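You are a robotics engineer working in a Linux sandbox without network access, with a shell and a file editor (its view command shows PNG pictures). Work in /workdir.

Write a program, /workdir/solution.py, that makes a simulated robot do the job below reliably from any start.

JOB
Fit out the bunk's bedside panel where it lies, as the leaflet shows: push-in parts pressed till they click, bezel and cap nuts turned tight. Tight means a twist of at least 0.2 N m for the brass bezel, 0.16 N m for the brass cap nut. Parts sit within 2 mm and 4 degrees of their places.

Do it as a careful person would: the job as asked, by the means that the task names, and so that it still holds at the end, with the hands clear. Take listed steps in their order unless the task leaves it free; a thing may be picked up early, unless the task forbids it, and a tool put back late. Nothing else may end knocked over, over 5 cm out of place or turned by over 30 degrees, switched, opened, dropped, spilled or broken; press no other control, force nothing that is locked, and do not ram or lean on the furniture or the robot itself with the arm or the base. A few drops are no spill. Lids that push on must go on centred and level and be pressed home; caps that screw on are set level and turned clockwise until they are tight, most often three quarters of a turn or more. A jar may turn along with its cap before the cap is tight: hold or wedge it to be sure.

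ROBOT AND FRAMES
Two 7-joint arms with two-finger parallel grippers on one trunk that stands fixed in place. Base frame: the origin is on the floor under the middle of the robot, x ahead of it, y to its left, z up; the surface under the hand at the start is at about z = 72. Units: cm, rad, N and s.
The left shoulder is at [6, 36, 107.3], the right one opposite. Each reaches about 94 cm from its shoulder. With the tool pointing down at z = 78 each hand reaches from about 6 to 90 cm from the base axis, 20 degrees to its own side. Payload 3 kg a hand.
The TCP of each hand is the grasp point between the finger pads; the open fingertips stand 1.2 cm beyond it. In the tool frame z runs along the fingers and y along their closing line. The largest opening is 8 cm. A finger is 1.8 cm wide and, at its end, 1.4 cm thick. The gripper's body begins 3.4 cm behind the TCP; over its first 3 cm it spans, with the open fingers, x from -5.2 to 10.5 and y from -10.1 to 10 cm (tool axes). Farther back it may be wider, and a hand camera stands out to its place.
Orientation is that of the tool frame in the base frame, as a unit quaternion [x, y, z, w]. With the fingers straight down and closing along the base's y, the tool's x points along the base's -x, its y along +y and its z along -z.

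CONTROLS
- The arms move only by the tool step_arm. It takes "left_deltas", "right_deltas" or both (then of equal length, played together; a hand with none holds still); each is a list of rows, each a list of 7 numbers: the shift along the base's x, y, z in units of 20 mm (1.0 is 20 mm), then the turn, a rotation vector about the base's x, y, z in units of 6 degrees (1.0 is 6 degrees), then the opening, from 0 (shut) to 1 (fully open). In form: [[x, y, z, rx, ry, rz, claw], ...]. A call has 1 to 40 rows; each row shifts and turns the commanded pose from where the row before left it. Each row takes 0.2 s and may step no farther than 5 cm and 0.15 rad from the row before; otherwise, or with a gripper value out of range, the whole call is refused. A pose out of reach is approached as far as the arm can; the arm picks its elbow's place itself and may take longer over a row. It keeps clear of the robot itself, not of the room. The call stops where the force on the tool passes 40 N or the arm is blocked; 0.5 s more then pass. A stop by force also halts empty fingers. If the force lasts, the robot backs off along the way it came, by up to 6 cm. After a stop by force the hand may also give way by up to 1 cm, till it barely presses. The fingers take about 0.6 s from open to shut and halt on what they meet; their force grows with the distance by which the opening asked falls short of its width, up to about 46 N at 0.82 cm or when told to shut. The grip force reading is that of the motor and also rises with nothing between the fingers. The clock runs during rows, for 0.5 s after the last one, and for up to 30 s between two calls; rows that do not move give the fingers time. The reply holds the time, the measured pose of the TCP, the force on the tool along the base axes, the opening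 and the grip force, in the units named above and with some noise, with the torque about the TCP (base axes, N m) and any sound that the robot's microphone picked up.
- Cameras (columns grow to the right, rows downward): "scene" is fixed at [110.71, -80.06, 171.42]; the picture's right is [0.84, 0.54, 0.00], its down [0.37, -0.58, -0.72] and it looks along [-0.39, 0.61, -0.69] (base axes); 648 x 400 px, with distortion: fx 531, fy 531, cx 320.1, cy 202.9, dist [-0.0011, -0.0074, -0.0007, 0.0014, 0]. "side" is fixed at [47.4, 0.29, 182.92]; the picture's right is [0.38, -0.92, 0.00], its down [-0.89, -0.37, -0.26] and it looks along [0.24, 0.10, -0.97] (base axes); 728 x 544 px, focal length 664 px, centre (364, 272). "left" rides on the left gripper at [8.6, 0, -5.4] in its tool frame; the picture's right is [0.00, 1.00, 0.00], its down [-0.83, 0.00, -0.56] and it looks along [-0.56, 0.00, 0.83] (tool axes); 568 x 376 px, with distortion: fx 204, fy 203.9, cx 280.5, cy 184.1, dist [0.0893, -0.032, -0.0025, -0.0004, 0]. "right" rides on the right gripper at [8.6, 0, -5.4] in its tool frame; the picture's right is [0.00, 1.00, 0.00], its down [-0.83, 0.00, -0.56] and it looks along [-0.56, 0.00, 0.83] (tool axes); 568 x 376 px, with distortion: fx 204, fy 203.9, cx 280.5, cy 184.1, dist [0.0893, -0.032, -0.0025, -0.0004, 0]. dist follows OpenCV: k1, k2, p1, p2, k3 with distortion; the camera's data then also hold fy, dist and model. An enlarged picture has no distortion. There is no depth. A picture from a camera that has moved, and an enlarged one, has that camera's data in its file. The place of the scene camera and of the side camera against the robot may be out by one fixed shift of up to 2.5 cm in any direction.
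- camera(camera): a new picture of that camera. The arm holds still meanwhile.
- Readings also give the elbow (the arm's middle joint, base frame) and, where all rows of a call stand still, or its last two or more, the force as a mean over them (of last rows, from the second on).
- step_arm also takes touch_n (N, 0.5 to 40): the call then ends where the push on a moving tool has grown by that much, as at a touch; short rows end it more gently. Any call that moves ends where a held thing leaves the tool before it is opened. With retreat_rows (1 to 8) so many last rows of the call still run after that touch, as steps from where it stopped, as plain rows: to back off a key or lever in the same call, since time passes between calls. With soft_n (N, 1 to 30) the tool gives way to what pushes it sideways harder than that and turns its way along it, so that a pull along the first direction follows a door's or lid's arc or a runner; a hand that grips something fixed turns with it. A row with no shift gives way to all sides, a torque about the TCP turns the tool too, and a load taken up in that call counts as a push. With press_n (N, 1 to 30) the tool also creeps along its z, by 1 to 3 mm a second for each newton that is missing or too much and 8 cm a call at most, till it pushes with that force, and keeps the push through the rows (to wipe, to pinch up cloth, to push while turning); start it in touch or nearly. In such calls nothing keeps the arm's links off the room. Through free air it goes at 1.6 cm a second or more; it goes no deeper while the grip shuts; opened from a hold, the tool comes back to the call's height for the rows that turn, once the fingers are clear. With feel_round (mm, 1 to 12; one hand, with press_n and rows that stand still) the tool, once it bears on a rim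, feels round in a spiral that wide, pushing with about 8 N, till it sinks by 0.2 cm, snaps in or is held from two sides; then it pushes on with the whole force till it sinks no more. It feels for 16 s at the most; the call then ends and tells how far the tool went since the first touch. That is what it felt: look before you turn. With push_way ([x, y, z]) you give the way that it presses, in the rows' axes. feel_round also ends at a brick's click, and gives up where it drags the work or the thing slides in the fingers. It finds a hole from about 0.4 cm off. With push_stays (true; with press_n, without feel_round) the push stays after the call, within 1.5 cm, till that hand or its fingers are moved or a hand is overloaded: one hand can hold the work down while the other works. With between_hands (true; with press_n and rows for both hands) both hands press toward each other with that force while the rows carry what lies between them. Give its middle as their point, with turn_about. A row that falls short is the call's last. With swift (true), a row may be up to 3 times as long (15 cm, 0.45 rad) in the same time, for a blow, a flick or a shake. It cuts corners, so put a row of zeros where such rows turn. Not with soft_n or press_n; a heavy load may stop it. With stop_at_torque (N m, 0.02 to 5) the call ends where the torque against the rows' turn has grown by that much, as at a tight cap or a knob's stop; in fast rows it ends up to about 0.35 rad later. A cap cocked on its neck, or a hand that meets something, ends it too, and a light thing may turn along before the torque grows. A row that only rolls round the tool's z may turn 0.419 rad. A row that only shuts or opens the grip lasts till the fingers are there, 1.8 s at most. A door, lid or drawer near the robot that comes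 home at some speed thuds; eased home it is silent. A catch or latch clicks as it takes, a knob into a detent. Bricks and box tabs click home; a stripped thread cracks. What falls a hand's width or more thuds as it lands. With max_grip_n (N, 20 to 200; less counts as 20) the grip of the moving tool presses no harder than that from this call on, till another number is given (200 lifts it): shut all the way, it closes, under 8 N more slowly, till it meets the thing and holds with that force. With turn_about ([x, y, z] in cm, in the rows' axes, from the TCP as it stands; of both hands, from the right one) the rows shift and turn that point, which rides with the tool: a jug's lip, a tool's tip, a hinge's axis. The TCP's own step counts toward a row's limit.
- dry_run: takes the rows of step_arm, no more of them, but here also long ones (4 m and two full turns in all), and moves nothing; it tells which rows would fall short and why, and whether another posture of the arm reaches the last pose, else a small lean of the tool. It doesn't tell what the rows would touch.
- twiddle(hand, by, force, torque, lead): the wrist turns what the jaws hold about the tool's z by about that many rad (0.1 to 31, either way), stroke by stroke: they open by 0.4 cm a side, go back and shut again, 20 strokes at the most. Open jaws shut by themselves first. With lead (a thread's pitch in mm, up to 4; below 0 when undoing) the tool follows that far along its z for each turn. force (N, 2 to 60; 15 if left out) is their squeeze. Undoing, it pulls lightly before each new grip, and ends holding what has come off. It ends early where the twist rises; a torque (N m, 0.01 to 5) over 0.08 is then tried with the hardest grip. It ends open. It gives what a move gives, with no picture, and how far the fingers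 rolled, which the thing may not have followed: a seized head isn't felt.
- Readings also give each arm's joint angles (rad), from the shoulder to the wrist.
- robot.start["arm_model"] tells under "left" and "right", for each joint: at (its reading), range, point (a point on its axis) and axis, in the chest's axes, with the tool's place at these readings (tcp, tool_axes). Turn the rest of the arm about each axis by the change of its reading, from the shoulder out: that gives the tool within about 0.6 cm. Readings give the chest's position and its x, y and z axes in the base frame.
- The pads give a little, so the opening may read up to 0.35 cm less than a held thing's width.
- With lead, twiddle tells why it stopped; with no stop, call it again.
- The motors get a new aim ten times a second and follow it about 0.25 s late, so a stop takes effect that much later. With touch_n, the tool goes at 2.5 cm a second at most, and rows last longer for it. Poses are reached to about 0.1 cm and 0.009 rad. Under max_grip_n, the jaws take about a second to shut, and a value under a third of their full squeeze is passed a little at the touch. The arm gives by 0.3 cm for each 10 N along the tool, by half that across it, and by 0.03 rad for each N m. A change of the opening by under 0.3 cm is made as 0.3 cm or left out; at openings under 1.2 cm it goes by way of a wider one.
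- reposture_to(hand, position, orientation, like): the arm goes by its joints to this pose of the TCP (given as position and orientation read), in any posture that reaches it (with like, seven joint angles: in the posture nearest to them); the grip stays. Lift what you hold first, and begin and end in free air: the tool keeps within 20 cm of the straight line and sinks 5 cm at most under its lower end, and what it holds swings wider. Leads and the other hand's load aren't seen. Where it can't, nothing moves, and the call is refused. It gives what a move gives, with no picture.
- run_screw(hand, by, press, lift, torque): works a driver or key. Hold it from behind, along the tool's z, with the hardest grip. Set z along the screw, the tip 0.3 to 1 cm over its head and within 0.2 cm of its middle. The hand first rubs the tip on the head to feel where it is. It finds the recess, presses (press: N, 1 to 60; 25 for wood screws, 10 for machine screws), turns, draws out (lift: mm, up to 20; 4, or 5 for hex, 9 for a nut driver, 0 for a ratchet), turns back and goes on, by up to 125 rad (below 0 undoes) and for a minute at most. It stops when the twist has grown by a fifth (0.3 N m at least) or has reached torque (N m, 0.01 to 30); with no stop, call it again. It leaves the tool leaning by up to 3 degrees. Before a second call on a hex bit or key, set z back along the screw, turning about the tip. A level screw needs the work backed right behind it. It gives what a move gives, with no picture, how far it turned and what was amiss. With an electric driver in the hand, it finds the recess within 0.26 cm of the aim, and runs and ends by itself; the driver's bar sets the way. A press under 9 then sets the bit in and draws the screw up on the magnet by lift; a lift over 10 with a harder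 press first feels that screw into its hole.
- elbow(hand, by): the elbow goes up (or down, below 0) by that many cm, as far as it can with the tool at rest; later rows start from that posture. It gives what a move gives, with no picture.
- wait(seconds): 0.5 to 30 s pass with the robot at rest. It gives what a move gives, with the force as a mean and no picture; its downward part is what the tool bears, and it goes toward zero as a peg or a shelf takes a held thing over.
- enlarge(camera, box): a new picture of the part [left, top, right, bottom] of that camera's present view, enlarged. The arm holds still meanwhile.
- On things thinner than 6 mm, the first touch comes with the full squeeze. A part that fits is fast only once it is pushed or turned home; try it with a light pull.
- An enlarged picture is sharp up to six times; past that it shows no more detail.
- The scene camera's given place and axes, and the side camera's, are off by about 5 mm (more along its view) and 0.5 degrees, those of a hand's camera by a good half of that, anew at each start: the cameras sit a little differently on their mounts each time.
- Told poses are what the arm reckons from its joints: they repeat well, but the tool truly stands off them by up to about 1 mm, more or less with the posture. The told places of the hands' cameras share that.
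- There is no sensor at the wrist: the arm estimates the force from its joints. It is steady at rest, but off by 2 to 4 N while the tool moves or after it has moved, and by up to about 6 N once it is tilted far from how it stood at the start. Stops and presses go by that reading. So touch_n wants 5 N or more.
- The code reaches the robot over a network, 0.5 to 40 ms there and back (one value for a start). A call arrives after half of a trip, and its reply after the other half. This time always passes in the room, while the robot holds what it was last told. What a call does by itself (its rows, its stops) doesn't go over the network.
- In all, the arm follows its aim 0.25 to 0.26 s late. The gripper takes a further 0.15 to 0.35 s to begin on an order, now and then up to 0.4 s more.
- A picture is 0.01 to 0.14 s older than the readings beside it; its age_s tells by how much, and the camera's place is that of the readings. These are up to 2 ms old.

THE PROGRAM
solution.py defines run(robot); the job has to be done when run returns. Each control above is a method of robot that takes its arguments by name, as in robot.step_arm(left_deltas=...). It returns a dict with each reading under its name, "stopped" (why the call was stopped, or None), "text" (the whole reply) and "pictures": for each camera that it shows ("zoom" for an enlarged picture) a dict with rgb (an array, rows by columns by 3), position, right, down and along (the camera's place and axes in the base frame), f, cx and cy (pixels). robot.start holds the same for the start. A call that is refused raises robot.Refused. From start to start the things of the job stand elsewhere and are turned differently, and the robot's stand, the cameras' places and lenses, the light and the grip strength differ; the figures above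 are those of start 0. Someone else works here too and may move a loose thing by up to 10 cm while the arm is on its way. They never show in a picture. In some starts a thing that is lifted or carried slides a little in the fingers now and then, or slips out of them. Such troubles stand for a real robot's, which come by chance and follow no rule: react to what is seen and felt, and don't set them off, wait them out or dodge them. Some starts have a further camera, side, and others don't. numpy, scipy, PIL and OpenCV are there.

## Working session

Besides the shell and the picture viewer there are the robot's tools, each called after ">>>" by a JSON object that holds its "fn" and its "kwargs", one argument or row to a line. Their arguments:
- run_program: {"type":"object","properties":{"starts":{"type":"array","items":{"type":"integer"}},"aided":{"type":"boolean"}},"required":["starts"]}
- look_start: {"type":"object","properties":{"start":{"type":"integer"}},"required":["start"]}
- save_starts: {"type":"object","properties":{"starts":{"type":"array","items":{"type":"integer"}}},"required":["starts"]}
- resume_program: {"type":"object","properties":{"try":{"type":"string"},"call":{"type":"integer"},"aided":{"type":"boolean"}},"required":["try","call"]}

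Start 0 reads:
clock: 0.0
left_position: [49.51, 31.83, 101.81]
left_orientation: [0.0, 1.0, 0.0, 0.0]
left_contact_force: [0.0, 0.0, 0.0]
left_wrist_torque: [0.0, 0.0, 0.0]
left_gripper_width: 8.0
left_grasp_force: 0.1
left_joint angles: [0.009, -0.265, 0.086, 2.506, 0.03, 0.899, 0.073]
left_elbow: [5.71, 35.31, 139.91]
right_position: [57.26, -11.23, 97.59]
right_orientation: [0.0, 1.0, 0.0, 0.0]
right_contact_force: [0.0, 0.0, 0.0]
right_wrist_torque: [0.0, 0.0, 0.0]
right_gripper_width: 8.0
right_grasp_force: 0.1
right_joint angles: [0.386, 0.175, 0.066, 2.105, -0.016, 0.862, 0.461]
right_elbow: [18.4, -30.4, 136.99]
chest position: [0.0, 0.0, 107.3]
chest axes: [[1.0, 0.0, 0.0], [0.0, 1.0, 0.0], [0.0, 0.0, 1.0]]
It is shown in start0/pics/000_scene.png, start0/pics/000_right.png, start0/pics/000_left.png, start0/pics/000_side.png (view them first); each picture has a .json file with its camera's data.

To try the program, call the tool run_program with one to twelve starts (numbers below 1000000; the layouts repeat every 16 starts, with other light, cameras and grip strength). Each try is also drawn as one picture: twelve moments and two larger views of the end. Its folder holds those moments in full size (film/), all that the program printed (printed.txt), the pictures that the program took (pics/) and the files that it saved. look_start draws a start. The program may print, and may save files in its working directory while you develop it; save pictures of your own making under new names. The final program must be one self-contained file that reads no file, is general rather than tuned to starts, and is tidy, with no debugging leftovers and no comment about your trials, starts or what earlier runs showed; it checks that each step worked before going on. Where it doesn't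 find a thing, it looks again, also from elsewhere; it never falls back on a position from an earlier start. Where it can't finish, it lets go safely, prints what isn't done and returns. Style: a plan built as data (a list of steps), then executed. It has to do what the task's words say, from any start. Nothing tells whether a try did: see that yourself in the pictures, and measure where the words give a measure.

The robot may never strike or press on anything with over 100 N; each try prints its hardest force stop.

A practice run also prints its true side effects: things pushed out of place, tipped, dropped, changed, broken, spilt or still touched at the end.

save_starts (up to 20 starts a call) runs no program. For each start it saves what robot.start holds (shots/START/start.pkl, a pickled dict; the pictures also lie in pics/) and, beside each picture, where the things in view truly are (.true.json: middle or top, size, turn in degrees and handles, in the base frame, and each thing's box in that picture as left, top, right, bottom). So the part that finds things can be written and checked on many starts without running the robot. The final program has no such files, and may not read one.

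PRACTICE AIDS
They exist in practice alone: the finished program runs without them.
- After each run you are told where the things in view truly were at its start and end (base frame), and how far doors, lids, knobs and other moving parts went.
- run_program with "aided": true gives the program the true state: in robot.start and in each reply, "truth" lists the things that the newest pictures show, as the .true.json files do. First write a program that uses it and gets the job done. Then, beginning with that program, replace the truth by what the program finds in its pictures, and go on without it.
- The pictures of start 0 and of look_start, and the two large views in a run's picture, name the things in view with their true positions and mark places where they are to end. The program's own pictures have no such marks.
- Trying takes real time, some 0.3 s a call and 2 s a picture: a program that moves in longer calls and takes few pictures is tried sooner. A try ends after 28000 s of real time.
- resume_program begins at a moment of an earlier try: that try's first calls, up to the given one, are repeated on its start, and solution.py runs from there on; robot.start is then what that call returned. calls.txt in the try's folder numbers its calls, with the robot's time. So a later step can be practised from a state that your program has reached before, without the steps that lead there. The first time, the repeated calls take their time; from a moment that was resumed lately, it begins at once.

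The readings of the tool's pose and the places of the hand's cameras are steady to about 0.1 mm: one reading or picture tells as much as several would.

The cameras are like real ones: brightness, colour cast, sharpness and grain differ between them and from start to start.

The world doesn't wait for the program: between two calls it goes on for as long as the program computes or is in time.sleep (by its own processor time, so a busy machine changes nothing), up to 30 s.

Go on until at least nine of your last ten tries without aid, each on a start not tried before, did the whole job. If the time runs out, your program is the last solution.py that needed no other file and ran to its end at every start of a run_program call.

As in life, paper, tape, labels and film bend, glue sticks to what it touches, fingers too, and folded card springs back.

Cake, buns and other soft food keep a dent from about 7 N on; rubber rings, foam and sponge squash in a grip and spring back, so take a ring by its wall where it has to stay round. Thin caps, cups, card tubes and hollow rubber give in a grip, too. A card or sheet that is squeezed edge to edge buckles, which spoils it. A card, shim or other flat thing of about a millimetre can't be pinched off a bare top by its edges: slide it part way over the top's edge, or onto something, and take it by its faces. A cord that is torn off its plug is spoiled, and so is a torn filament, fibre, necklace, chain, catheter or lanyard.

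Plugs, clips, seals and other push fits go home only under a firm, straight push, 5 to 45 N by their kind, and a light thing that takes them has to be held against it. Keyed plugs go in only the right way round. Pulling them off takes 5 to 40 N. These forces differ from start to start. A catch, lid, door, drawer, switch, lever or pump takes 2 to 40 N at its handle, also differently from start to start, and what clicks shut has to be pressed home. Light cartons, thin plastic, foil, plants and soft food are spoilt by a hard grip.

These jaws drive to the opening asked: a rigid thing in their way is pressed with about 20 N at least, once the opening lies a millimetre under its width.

```bash
cd /workdir; ls -laR . | head -60; cat start0/pics/*.json; nproc; free -g; python3 -c "import sys, numpy, scipy, cv2, PIL; print(sys.version, numpy.__version__, scipy.__version__, cv2.__version__, PIL.__version__)"
```

```text
.:
total 16
drwxr-xr-x  4 agent agent 4096 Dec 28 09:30 .
drwxr-xr-x 22 root  root  4096 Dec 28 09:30 ..
drwxr-xr-x  2 agent agent 4096 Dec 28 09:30 pics
drwxr-xr-x  3 agent agent 4096 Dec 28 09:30 start0

./pics:
total 8
drwxr-xr-x 2 agent agent 4096 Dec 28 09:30 .
drwxr-xr-x 4 agent agent 4096 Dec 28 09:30 ..

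./start0:
total 12
drwxr-xr-x 3 agent agent 4096 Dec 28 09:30 .
drwxr-xr-x 4 agent agent 4096 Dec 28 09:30 ..
drwxr-xr-x 2 agent agent 4096 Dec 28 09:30 pics

./start0/pics:
total 1628
drwxr-xr-x 2 agent agent   4096 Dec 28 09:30 .
drwxr-xr-x 3 agent agent   4096 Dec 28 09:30 ..
-rw-r--r-- 1 agent agent    273 Jan  1  1970 000_left.json
-rw-r--r-- 1 agent agent 327463 Jan  1  1970 000_left.png
-rw-r--r-- 1 agent agent    273 Jan  1  1970 000_right.json
-rw-r--r-- 1 agent agent 263910 Jan  1  1970 000_right.png
-rw-r--r-- 1 agent agent    277 Jan  1  1970 000_scene.json
-rw-r--r-- 1 agent agent 432792 Jan  1  1970 000_scene.png
-rw-r--r-- 1 agent agent    192 Jan  1  1970 000_side.json
-rw-r--r-- 1 agent agent 612513 Jan  1  1970 000_side.png
{"position": [40.86, 31.88, 107.17], "right": [-0.0004, 1.0, 0.0013], "down": [0.8276, -0.0004, 0.5614], "along": [0.5614, 0.0012, -0.8276], "f": 204.0, "cx": 280.5, "cy": 184.1, "fy": 203.9, "dist": [0.0893, -0.032, -0.0025, -0.0004, 0], "model": "radial", "age_s": 0.037}{"position": [48.74, -11.28, 103.04], "right": [0.0001, 1.0, 0.0015], "down": [0.8274, -0.0008, 0.5616], "along": [0.5616, 0.0012, -0.8274], "f": 204.0, "cx": 280.5, "cy": 184.1, "fy": 203.9, "dist": [0.0893, -0.032, -0.0025, -0.0004, 0], "model": "radial", "age_s": 0.037}{"position": [110.71, -80.06, 171.42], "right": [0.8448, 0.5351, 0.0], "down": [0.3694, -0.5831, -0.7235], "along": [-0.3872, 0.6112, -0.6903], "f": 531.0, "cx": 320.1, "cy": 202.9, "fy": 531.0, "dist": [-0.0011, -0.0074, -0.0007, 0.0014, 0], "model": "radial", "age_s": 0.041}{"position": [47.4, 0.29, 182.92], "right": [0.3823, -0.924, 0.0], "down": [-0.8934, -0.3696, -0.2553], "along": [0.2359, 0.0976, -0.9669], "f": 664.5, "cx": 364.0, "cy": 272.0, "age_s": 0.04}2
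               total        used        free      shared  buff/cache   available
Mem:               3           0           3           0           0           3
Swap:              0           0           0
3.13.15 (main, Aug  5 2026, 12:25:43) [GCC 15.3.0] 2.3.5 1.16.1 4.12.0 12.3.0
```

View /workdir/start0/pics/000_scene.png

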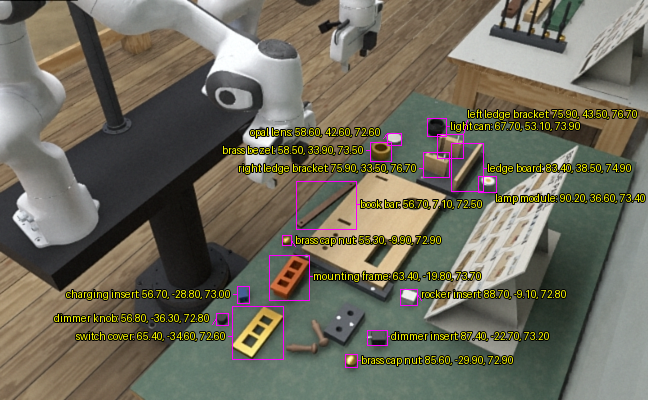

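View /workdir/start0/pics/000_right.png

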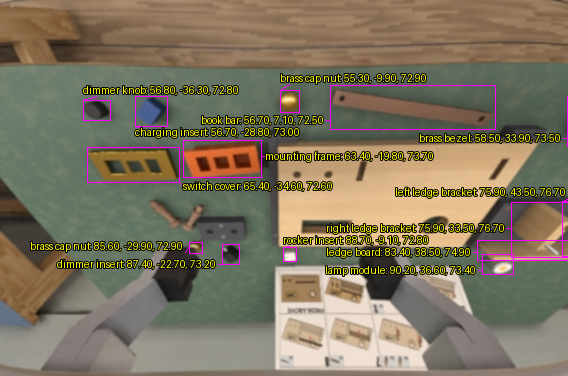

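View /workdir/start0/pics/000_left.png

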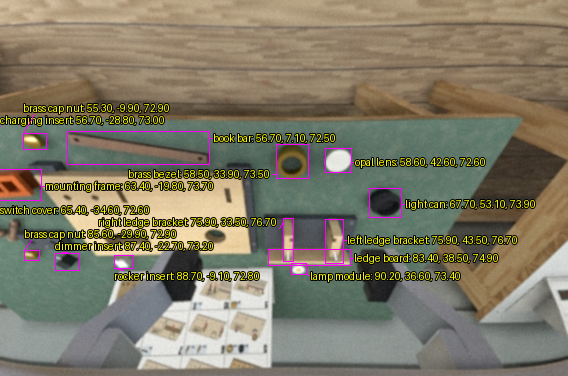

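View /workdir/start0/pics/000_side.png

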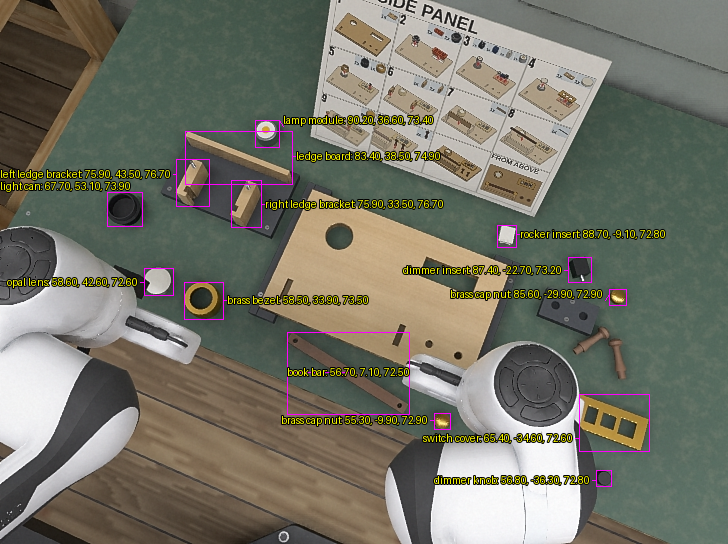

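```bash
cd /workdir; cat > solution.py <<'EOF'
import pickle, numpy as np
from PIL import Image
def run(robot):
    s = robot.start
    for k,v in s.items():
        if k not in ('pictures',): print(k, ':', v)
    def z(cam, box, name):
        r = robot.enlarge(camera=cam, box=box)
        p = r['pictures']['zoom']
        print(name, p['rgb'].shape, {k:v for k,v in p.items() if k!='rgb'})
        Image.fromarray(p['rgb']).save(name+'.png')
        return r
    r=z('side',[300,0,620,220],'leaf_all')
    print(r['text'])
    for i,(x,y) in enumerate([(320,0),(420,10),(510,30),(310,70),(400,90),(480,110)]):
        z('side',[x,y,x+120,y+90],'leaf%d'%i)
    z('side',[240,170,520,400],'panel')
    z('side',[90,110,330,330],'leftparts')
    z('side',[480,210,680,500],'rightparts')
EOF
```

```text
(no output)
```

>>> {"fn": "run_program", "kwargs": {
  "starts": [0],
  "aided": true
}}

```text
start 0: the program ran to its end; ended at 2 s after 10 calls; force stops 0; side effects: none; picture: runs/001_start0/film.png
truly, at the start (base frame, cm): opal lens middle [58.6, 42.6, 72.6], turned -104.0 degrees; ledge board middle [83.4, 38.5, 74.9], turned -90.0 degrees; book bar middle [56.7, 7.1, 72.5], turned 81.0 degrees; light can middle [67.7, 53.1, 73.9], turned -85.0 degrees; lamp module middle [90.2, 36.6, 73.4], turned 118.0 degrees; brass bezel middle [58.5, 33.9, 73.5], turned -46.0 degrees; mounting frame middle [63.4, -19.8, 73.7], turned 95.0 degrees; rocker insert middle [88.7, -9.1, 72.8], turned 8.0 degrees; charging insert middle [56.7, -28.8, 73.0], turned 135.0 degrees; dimmer insert middle [87.4, -22.7, 73.2], turned 33.0 degrees; switch cover middle [65.4, -34.6, 72.6], turned -88.0 degrees; dimmer knob middle [56.8, -36.3, 72.8], turned 116.0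 degrees; left ledge bracket middle [75.9, 43.5, 76.7], turned -90.0 degrees; brass cap nut middle [85.6, -29.9, 72.9], turned 103.0 degrees; right ledge bracket middle [75.9, 33.5, 76.7], turned -90.0 degrees; brass cap nut middle [55.3, -9.9, 72.9], turned 173.0 degrees
truly, at the end (base frame, cm): opal lens middle [58.6, 42.6, 72.6], turned -104.0 degrees; ledge board middle [83.4, 38.5, 74.9], turned -90.0 degrees; book bar middle [56.7, 7.1, 72.5], turned 81.0 degrees; light can middle [67.7, 53.1, 73.9], turned -85.0 degrees; lamp module middle [90.2, 36.6, 73.4], turned 118.0 degrees; brass bezel middle [58.5, 33.9, 73.5], turned -46.0 degrees; mounting frame middle [63.4, -19.8, 73.7], turned 95.0 degrees; rocker insert middle [88.7, -9.1, 72.8], turned 8.0 degrees; charging insert middle [56.7, -28.8, 73.0], turned 135.0 degrees; dimmer insert middle [87.4, -22.7, 73.2], turned 33.0 degrees; switch cover middle [65.4, -34.6, 72.6], turned -88.0 degrees; dimmer knob middle [56.8, -36.3, 72.8], turned 116.0 degrees; left ledge bracket middle [75.9, 43.5, 76.7], turned -90.0 degrees; brass cap nut middle [85.6, -29.9, 72.9], turned 103.0 degrees; right ledge bracket middle [75.9, 33.5, 76.7], turned -90.0 degrees; brass cap nut middle [55.3, -9.9, 72.9], turned 173.0 degrees
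own': array([-0.8934, -0.3696, -0.2553]), 'along': array([ 0.2359,  0.0976, -0.9669]), 'f': 1511.8, 'cx': 145.6, 'cy': 618.8, 'age_s': 0.023}
2.28 times; it has an f, cx and cy of its own
leaf0 (544, 728, 3) {'position': array([ 47.4 ,   0.29, 182.92]), 'right': array([ 0.3823, -0.924 ,  0.    ]), 'down': array([-0.8934, -0.3696, -0.2553]), 'along': array([ 0.2359,  0.0976, -0.9669]), 'f': 4016.8, 'cx': 267.3, 'cy': 1644.1, 'age_s': 0.023}
leaf1 (544, 728, 3) {'position': array([ 47.4 ,   0.29, 182.92]), 'right': array([ 0.3823, -0.924 ,  0.    ]), 'down': array([-0.8934, -0.3696, -0.2553]), 'along': array([ 0.2359,  0.0976, -0.9669]), 'f': 4016.8, 'cx': -337.2, 'cy': 1583.6, 'age_s': 0.043}
leaf2 (544, 728, 3) {'position': array([ 47.4 ,   0.29, 182.92]), 'right': array([ 0.3823, -0.924 ,  0.    ]), 'down': array([-0.8934, -0.3696, -0.2553]), 'along': array([ 0.2359,  0.0976, -0.9669]), 'f': 4016.8, 'cx': -881.2, 'cy': 1462.8, 'age_s': 0.016}
leaf3 (544, 728, 3) {'position': array([ 47.4 ,   0.29, 182.92]), 'right': array([ 0.3823, -0.924 ,  0.    ]), 'down': array([-0.8934, -0.3696, -0.2553]), 'along': array([ 0.2359,  0.0976, -0.9669]), 'f': 4016.8, 'cx': 327.7, 'cy': 1221.0, 'age_s': 0.019}
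leaf4 (544, 728, 3) {'position': array([ 47.4 ,   0.29, 182.92]), 'right': array([ 0.3823, -0.924 ,  0.    ]), 'down': array([-0.8934, -0.3696, -0.2553]), 'along': array([ 0.2359,  0.0976, -0.9669]), 'f': 4016.8, 'cx': -216.3, 'cy': 1100.1, 'age_s': 0.039}
leaf5 (544, 728, 3) {'position': array([ 47.4 ,   0.29, 182.92]), 'right': array([ 0.3823, -0.924 ,  0.    ]), 'down': array([-0.8934, -0.3696, -0.2553]), 'along': array([ 0.2359,  0.0976, -0.9669]), 'f': 4016.8, 'cx': -699.8, 'cy': 979.2, 'age_s': 0.016}
panel (544, 728, 3) {'position': array([ 47.4 ,   0.29, 182.92]), 'right': array([ 0.3823, -0.924 ,  0.    ]), 'down': array([-0.8934, -0.3696, -0.2553]), 'along': array([ 0.2359,  0.0976, -0.9669]), 'f': 1571.8, 'cx': 326.2, 'cy': 241.3, 'age_s': 0.025}
leftparts (544, 728, 3) {'position': array([ 47.4 ,   0.29, 182.92]), 'right': array([ 0.3823, -0.924 ,  0.    ]), 'down': array([-0.8934, -0.3696, -0.2553]), 'along': array([ 0.2359,  0.0976, -0.9669]), 'f': 1643.2, 'cx': 744.8, 'cy': 400.6, 'age_s': 0.032}
rightparts (544, 728, 3) {'position': array([ 47.4 ,   0.29, 182.92]), 'right': array([ 0.3823, -0.924 ,  0.    ]), 'down': array([-0.8934, -0.3696, -0.2553]), 'along': array([ 0.2359,  0.0976, -0.9669]), 'f': 1246.6, 'cx': 45.2, 'cy': 116.3, 'age_s': 0.039}
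```

>>> {"fn": "save_starts", "kwargs": {
  "starts": [0,1,2,3,4,5,6,7,8,9,10,11,12,13,14,15]
}}

```text
shots/0: start.pkl, pics/000_scene.true.json, pics/000_right.true.json, pics/000_left.true.json, pics/000_side.true.json
shots/1: start.pkl, pics/000_scene.true.json, pics/000_right.true.json, pics/000_left.true.json, pics/000_side.true.json
shots/2: start.pkl, pics/000_scene.true.json, pics/000_right.true.json, pics/000_left.true.json, pics/000_side.true.json
shots/3: start.pkl, pics/000_scene.true.json, pics/000_right.true.json, pics/000_left.true.json, pics/000_side.true.json
shots/4: start.pkl, pics/000_scene.true.json, pics/000_right.true.json, pics/000_left.true.json, pics/000_side.true.json
shots/5: start.pkl, pics/000_scene.true.json, pics/000_right.true.json, pics/000_left.true.json, pics/000_side.true.json
shots/6: start.pkl, pics/000_scene.true.json, pics/000_right.true.json, pics/000_left.true.json, pics/000_side.true.json
shots/7: start.pkl, pics/000_scene.true.json, pics/000_right.true.json, pics/000_left.true.json, pics/000_side.true.json
shots/8: start.pkl, pics/000_scene.true.json, pics/000_right.true.json, pics/000_left.true.json, pics/000_side.true.json
shots/9: start.pkl, pics/000_scene.true.json, pics/000_right.true.json, pics/000_left.true.json, pics/000_side.true.json
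shots/10: start.pkl, pics/000_scene.true.json, pics/000_right.true.json, pics/000_left.true.json, pics/000_side.true.json
shots/11: start.pkl, pics/000_scene.true.json, pics/000_right.true.json, pics/000_left.true.json, pics/000_side.true.json
shots/12: start.pkl, pics/000_scene.true.json, pics/000_right.true.json, pics/000_left.true.json, pics/000_side.true.json
shots/13: start.pkl, pics/000_scene.true.json, pics/000_right.true.json, pics/000_left.true.json, pics/000_side.true.json
shots/14: start.pkl, pics/000_scene.true.json, pics/000_right.true.json, pics/000_left.true.json, pics/000_side.true.json
shots/15: start.pkl, pics/000_scene.true.json, pics/000_right.true.json, pics/000_left.true.json, pics/000_side.true.json
```

```bash
cd /workdir; ls -R runs | head -60; cat runs/001_start0/printed.txt | cut -c1-3000 | head -60; cat shots/0/pics/000_side.true.json; ls shots/*/pics | head -40
```

```text
runs:
001_start0

runs/001_start0:
calls.txt
film
film.png
leaf0.png
leaf1.png
leaf2.png
leaf3.png
leaf4.png
leaf5.png
leaf_all.png
leftparts.png
panel.png
pics
printed.txt
rightparts.png
solution.py

runs/001_start0/film:
00_0s.png
01_0s.png
02_0s.png
03_0s.png
04_0s.png
05_0s.png
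06_2s.png
07_2s.png
08_2s.png
09_2s.png
10_2s.png
11_2s.png

runs/001_start0/pics:
000_left.json
000_left.png
000_right.json
000_right.png
000_scene.json
000_scene.png
000_side.json
000_side.png
001_zoom.json
001_zoom.png
002_zoom.json
002_zoom.png
003_zoom.json
003_zoom.png
004_zoom.json
004_zoom.png
005_zoom.json
005_zoom.png
006_zoom.json
006_zoom.png
007_zoom.json
007_zoom.png
008_zoom.json
008_zoom.png
stopped : None
text : clock: 0.0
left_position: [49.51, 31.83, 101.81]
left_orientation: [0.0, 1.0, 0.0, 0.0]
left_contact_force: [0.0, 0.0, 0.0]
left_wrist_torque: [0.0, 0.0, 0.0]
left_gripper_width: 8.0
left_grasp_force: 0.1
left_joint angles: [0.009, -0.265, 0.086, 2.506, 0.03, 0.899, 0.073]
left_elbow: [5.71, 35.31, 139.91]
right_position: [57.26, -11.23, 97.59]
right_orientation: [0.0, 1.0, 0.0, 0.0]
right_contact_force: [0.0, 0.0, 0.0]
right_wrist_torque: [0.0, 0.0, 0.0]
right_gripper_width: 8.0
right_grasp_force: 0.1
right_joint angles: [0.386, 0.175, 0.066, 2.105, -0.016, 0.862, 0.461]
right_elbow: [18.4, -30.4, 136.99]
chest position: [0.0, 0.0, 107.3]
chest axes: [[1.0, 0.0, 0.0], [0.0, 1.0, 0.0], [0.0, 0.0, 1.0]]
clock : 0.0
left_position : [49.51, 31.83, 101.81]
left_orientation : [0.0, 1.0, 0.0, 0.0]
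left_contact_force : [0.0, 0.0, 0.0]
left_wrist_torque : [0.0, 0.0, 0.0]
left_gripper_width : 8.0
left_grasp_force : 0.1
left_joint angles : [0.009, -0.265, 0.086, 2.506, 0.03, 0.899, 0.073]
left_elbow : [5.71, 35.31, 139.91]
right_position : [57.26, -11.23, 97.59]
right_orientation : [0.0, 1.0, 0.0, 0.0]
right_contact_force : [0.0, 0.0, 0.0]
right_wrist_torque : [0.0, 0.0, 0.0]
right_gripper_width : 8.0
right_grasp_force : 0.1
right_joint angles : [0.386, 0.175, 0.066, 2.105, -0.016, 0.862, 0.461]
right_elbow : [18.4, -30.4, 136.99]
chest position : [0.0, 0.0, 107.3]
chest axes : [[1.0, 0.0, 0.0], [0.0, 1.0, 0.0], [0.0, 0.0, 1.0]]
truth : [{'name': 'opal lens', 'centre': [58.6, 42.6, 72.6], 'size': [4.6, 4.6, 1.3], 'yaw': -104.0, 'tilt': 0, 'foot_top_z': [72.0, 73.3]}, {'name': 'ledge board', 'centre': [83.4, 38.5, 74.9], 'size': [19.3, 1.0, 5.0], 'yaw': -90.0, 'tilt': 0, 'foot_top_z': [72.4, 77.4]}, {'name': 'book bar', 'centre': [56.7, 7.1, 72.5], 'size': [22.4, 1.8, 1.0], 'yaw': 81.0, 'tilt': 0, 'foot_top_z': [72.0, 73.0]}, {'name': 'light can', 'centre': [67.7, 53.1, 73.9], 'size': [5.7, 5.7, 3.8], 'yaw': -85.0, 'tilt': 0, 'foot_top_z': [72.0, 75.8]}, {'name': 'lamp module', 'centre': [90.2, 36.6, 73.4], 'size': [4.0, 4.0, 2.8], 'yaw': 118.0, 'tilt': 0, 'foot_top_z': [72.0, 74.8]}, {'name': 'brass bezel', 'centre': [58.5, 33.9, 73.5], 'size': [5.8, 5.8, 3.0], 'yaw': -46.0, 'tilt': 0, 'foot_top_z': [72.0, 74.9]}, {'name': 'mounting frame', 'centre': [63.4, -19.8, 73.7], 'size': [10.6, 4.4, 3.4], 'yaw': 95.0, 'tilt': 0, 'foot_top_z': [72.0, 75.4]}, {'name': 'rocker insert', 'centre': [88.7, -9.1, 72.8], 'size': [1.6, 2.4, 2.9], 'yaw': 8.0, 'tilt': 90, 'foot_top_z': [72.0, 73.6]}, {'name': 'charging insert', 'centre': [56.7, -28.8, 73.0], 'size': [2.0, 2.0, 2.9], 'yaw':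 135.0, 'tilt': 90, 'foot_top_z': [72.0, 74.0]}, {'name': 'dimmer insert', 'centre': [87.4, -22.7, 73.2], 'size': [2.4, 2.4, 3.9], 'yaw': 33.0, 'tilt': 90, 'foot_top_z': [72.0, 74.4]}, {'name': 'switch cover', 'centre': [65.4, -34.6, 72.6], 'size': [11.6, 5.2, 1.2], 'yaw': -88.0, 'tilt': 0, 'foot_top_z': [72.0, 73.2]}, {'name': 'dimmer knob', 'centre': [56.8, -36.3, 72.8], 'size': [2.2, 2.2, 1.6], 'yaw': 116.0, 'tilt': 0, 'foot_top_z': [72.0, 73.5]}, {'name': 'left ledge bracket', 'centre': [75.9, 43.5, 76.7], 'size': [1.8, 6.5, 8.4], 'yaw': -90.0, 'tilt': 0, 'foot_top_z': [72.5, 80.9]}, {'name': 'brass cap nut', 'centre': [85.6, -29.9, 72.9], 'size': [2.5, 2.5, 1.8], 'yaw': 103.0, 'tilt': 0, 'foot_top_z': [72.0, 73.8]}, {'name': 'right ledge bracket', 'centre': [75.9, 33.5, 76.7], 'size': [1.8, 6.5, 8.4], 'yaw': -90.0, 'tilt': 0, 'foot_top_z': [72.5, 80.9]}, {'name': 'brass cap nut', 'centre': [55.3, -9.9, 72.9], 'size': [2.5, 2.5, 1.8], 'yaw': 173.0, 'tilt': 0, 'foot_top_z': [72.0, 73.8]}]
arm_model : {'left': {'at': [0.00803, -0.26494, 0.08604, 2.50682, 0.02897, 0.89902, 0.07313], 'range': [[-2.86234, 2.86234], [-1.72788, 1.72788], [-2.86234, 2.86234], [0.10472, 3.03687], [-2.86234, 2.86234], [-0.57596, 3.12414], [-3.64774, 2.07694]], 'point': [[6.0, 36.0, 0.0], [6.0, 36.0, 0.0], [-2.27, 36.07, 30.5], [5.65, 35.29, 32.65], [40.73, 32.48, 15.21], [40.73, 32.48, 15.21], [49.51, 31.83, 4.51]], 'axis': [[0.0, 0.0, -1.0], [0.0081, 1.0, 0.0], [0.2619, -0.0021, -0.9651], [0.0911, 0.9956, 0.0225], [-0.7806, 0.0573, 0.6224], [0.0731, 0.9973, -0.0001], [-0.0001, 0.0001, 1.0]], 'slides': [False, False, False, False, False, False, False], 'tcp': [49.51, 31.83, -5.49], 'tool_axes': [[-1.0, 0.0001, -0.0001], [0.0001, 1.0, -0.0001], [0.0001, -0.0001, -1.0]]}, 'right': {'at': [0.38572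, 0.17401, 0.06632, 2.10539, -0.01553, 0.86202, 0.46164], 'range': [[-2.86234, 2.86234], [-1.72788, 1.72788], [-2.86234, 2.86234], [0.10472, 3.03687], [-2.86234, 2.86234], [-0.57596, 3.12414], [-3.64774, 2.07694]], 'point': [[6.0, -36.0, 0.0], [6.0, -36.0, 0.0], [11.07, -33.94, 31.12], [18.37, -30.39, 29.7], [49.36, -15.14, 10.99], [49.36, -15.14, 10.99], [57.25, -11.23, 0.29]], 'axis': [[0.0, 0.0, 1.0], [-0.3762, 0.9266, 0.0], [0.1604, 0.0651, 0.9849], [-0.4358, 0.9, 0.0115], [0.6803, 0.3377, -0.6505], [-0.4448, 0.8956, -0.0003], [0.0006, 0.0, -1.0]], 'slides': [False, False, False, False, False, False, False], 'tcp': [57.26, -11.23, -9.71], 'tool_axes': [[-1.0, 0.0006, -0.0006], [0.0006, 1.0, 0.0], [0.0006, 0.0, -1.0]]}}
leaf_all (544, 728, 3) {'position': array([ 47.4 ,   0.29, 182.92]), 'right': array([ 0.3823, -0.924 ,  0.    ]), 'down': array([-0.8934, -0.3696, -0.2553]), 'along': array([ 0.2359,  0.0976, -0.9669]), 'f': 1511.8, 'cx': 145.6, 'cy': 618.8, 'age_s': 0.023}
2.28 times; it has an f, cx and cy of its own
leaf0 (544, 728, 3) {'position': array([ 47.4 ,   0.29, 182.92]), 'right': array([ 0.3823, -0.924 ,  0.    ]), 'down': array([-0.8934, -0.3696, -0.2553]), 'along': array([ 0.2359,  0.0976, -0.9669]), 'f': 4016.8, 'cx': 267.3, 'cy': 1644.1, 'age_s': 0.023}
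leaf1 (544, 728, 3) {'position': array([ 47.4 ,   0.29, 182.92]), 'right': array([ 0.3823, -0.924 ,  0.    ]), 'down': array([-0.8934, -0.3696, -0.2553]), 'along': array([ 0.2359,  0.0976, -0.9669]), 'f': 4016.8, 'cx': -337.2, 'cy': 1583.6, 'age_s': 0.043}
leaf2 (544, 728, 3) {'position': array([ 47.4 ,   0.29, 182.92]), 'right': array([ 0.3823, -0.924 ,  0.    ]), 'down': array([-0.8934, -0.3696, -0.2553]), 'along': array([ 0.2359,  0.0976, -0.9669]), 'f': 4016.8, 'cx': -881.2, 'cy': 1462.8, 'age_s': 0.016}
leaf3 (544, 728, 3) {'position': array([ 47.4 ,   0.29, 182.92]), 'right': array([ 0.3823, -0.924 ,  0.    ]), 'down': array([-0.8934, -0.3696, -0.2553]), 'along': array([ 0.2359,  0.0976, -0.9669]), 'f': 4016.8, 'cx': 327.7, 'cy': 1221.0, 'age_s': 0.019}
leaf4 (544, 728, 3) {'position': array([ 47.4 ,   0.29, 182.92]), 'right': array([ 0.3823, -0.924 ,  0.    ]), 'down': array([-0.8934, -0.3696, -0.2553]), 'along': array([ 0.2359,  0.0976, -0.9669]), 'f': 4016.8, 'cx': -216.3, 'cy': 1100.1, 'age_s': 0.039}
leaf5 (544, 728, 3) {'position': array([ 47.4 ,   0.29, 182.92]), 'right': array([ 0.3823, -0.924 ,  0.    ]), 'down': array([-0.8934, -0.3696, -0.2553]), 'along': array([ 0.2359,  0.0976, -0.9669]), 'f': 4016.8, 'cx': -699.8, 'cy': 979.2, 'age_s': 0.016}
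panel (544, 728, 3) {'position': array([ 47.4 ,   0.29, 182.92]), 'right': array([ 0.3823, -0.924 ,  0.    ]), 'down': array([-0.8934, -0.3696, -0.2553]), 'along': array([ 0.2359,  0.0976, -0.9669]), 'f': 1571.8, 'cx': 326.2, 'cy': 241.3, 'age_s': 0.025}
leftparts (544, 728, 3) {'position': array([ 47.4 ,   0.29, 182.92]), 'right': array([ 0.3823, -0.924 ,  0.    ]), 'down': array([-0.8934, -0.3696, -0.2553]), 'along': array([ 0.2359,  0.0976, -0.9669]), 'f': 1643.2, 'cx': 744.8, 'cy': 400.6, 'age_s': 0.032}
rightparts (544, 728, 3) {'position': array([ 47.4 ,   0.29, 182.92]), 'right': array([ 0.3823, -0.924 ,  0.    ]), 'down': array([-0.8934, -0.3696, -0.2553]), 'along': array([ 0.2359,  0.0976, -0.9669]), 'f': 1246.6, 'cx': 45.2, 'cy': 116.3, 'age_s': 0.039}
{"time_s": 0.0, "things": [{"name": "opal lens", "centre": [58.6, 42.6, 72.6], "size": [4.6, 4.6, 1.3], "yaw": -104.0, "tilt": 0, "foot_top_z": [72.0, 73.3], "box": [144, 268, 173, 295]}, {"name": "ledge board", "centre": [83.4, 38.5, 74.9], "size": [19.3, 1.0, 5.0], "yaw": -90.0, "tilt": 0, "foot_top_z": [72.4, 77.4], "box": [185, 131, 292, 184]}, {"name": "book bar", "centre": [56.7, 7.1, 72.5], "size": [22.4, 1.8, 1.0], "yaw": 81.0, "tilt": 0, "foot_top_z": [72.0, 73.0], "box": [287, 332, 409, 414]}, {"name": "light can", "centre": [67.7, 53.1, 73.9], "size": [5.7, 5.7, 3.8], "yaw": -85.0, "tilt": 0, "foot_top_z": [72.0, 75.8], "box": [107, 192, 142, 226]}, {"name": "lamp module", "centre": [90.2, 36.6, 73.4], "size": [4.0, 4.0, 2.8], "yaw": 118.0, "tilt": 0, "foot_top_z": [72.0, 74.8], "box": [255, 120, 279, 147]}, {"name": "brass bezel", "centre": [58.5, 33.9, 73.5], "size": [5.8, 5.8, 3.0], "yaw": -46.0, "tilt": 0, "foot_top_z": [72.0, 74.9], "box": [184, 282, 223, 319]}, {"name": "mounting frame", "centre":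 [63.4, -19.8, 73.7], "size": [10.6, 4.4, 3.4], "yaw": 95.0, "tilt": 0, "foot_top_z": [72.0, 75.4]}, {"name": "rocker insert", "centre": [88.7, -9.1, 72.8], "size": [1.6, 2.4, 2.9], "yaw": 8.0, "tilt": 90, "foot_top_z": [72.0, 73.6], "box": [497, 225, 516, 247]}, {"name": "charging insert", "centre": [56.7, -28.8, 73.0], "size": [2.0, 2.0, 2.9], "yaw": 135.0, "tilt": 90, "foot_top_z": [72.0, 74.0]}, {"name": "dimmer insert", "centre": [87.4, -22.7, 73.2], "size": [2.4, 2.4, 3.9], "yaw": 33.0, "tilt": 90, "foot_top_z": [72.0, 74.4], "box": [568, 257, 591, 282]}, {"name": "switch cover", "centre": [65.4, -34.6, 72.6], "size": [11.6, 5.2, 1.2], "yaw": -88.0, "tilt": 0, "foot_top_z": [72.0, 73.2], "box": [579, 394, 649, 451]}, {"name": "dimmer knob", "centre": [56.8, -36.3, 72.8], "size": [2.2, 2.2, 1.6], "yaw": 116.0, "tilt": 0, "foot_top_z": [72.0, 73.5], "box": [596, 470, 611, 486]}, {"name": "left ledge bracket", "centre": [75.9, 43.5, 76.7], "size": [1.8, 6.5, 8.4], "yaw": -90.0, "tilt": 0, "foot_top_z": [72.5, 80.9], "box": [176, 159, 209, 206]}, {"name": "brass cap nut", "centre": [85.6, -29.9, 72.9], "size": [2.5, 2.5, 1.8], "yaw": 103.0, "tilt": 0, "foot_top_z": [72.0, 73.8], "box": [609, 289, 626, 305]}, {"name": "right ledge bracket", "centre": [75.9, 33.5, 76.7], "size": [1.8, 6.5, 8.4], "yaw": -90.0, "tilt": 0, "foot_top_z": [72.5, 80.9], "box": [231, 180, 261, 227]}, {"name": "brass cap nut", "centre": [55.3, -9.9, 72.9], "size": [2.5, 2.5, 1.8], "yaw": 173.0, "tilt": 0, "foot_top_z": [72.0, 73.8], "box": [434, 413, 450, 429]}]}shots/0/pics:
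000_left.json
000_left.png
000_left.true.json
000_right.json
000_right.png
000_right.true.json
000_scene.json
000_scene.png
000_scene.true.json
000_side.json
000_side.png
000_side.true.json

shots/1/pics:
000_left.json
000_left.png
000_left.true.json
000_right.json
000_right.png
000_right.true.json
000_scene.json
000_scene.png
000_scene.true.json
000_side.json
000_side.png
000_side.true.json

shots/10/pics:
000_left.json
000_left.png
000_left.true.json
000_right.json
000_right.png
000_right.true.json
000_scene.json
000_scene.png
000_scene.true.json
000_side.json
000_side.png
```

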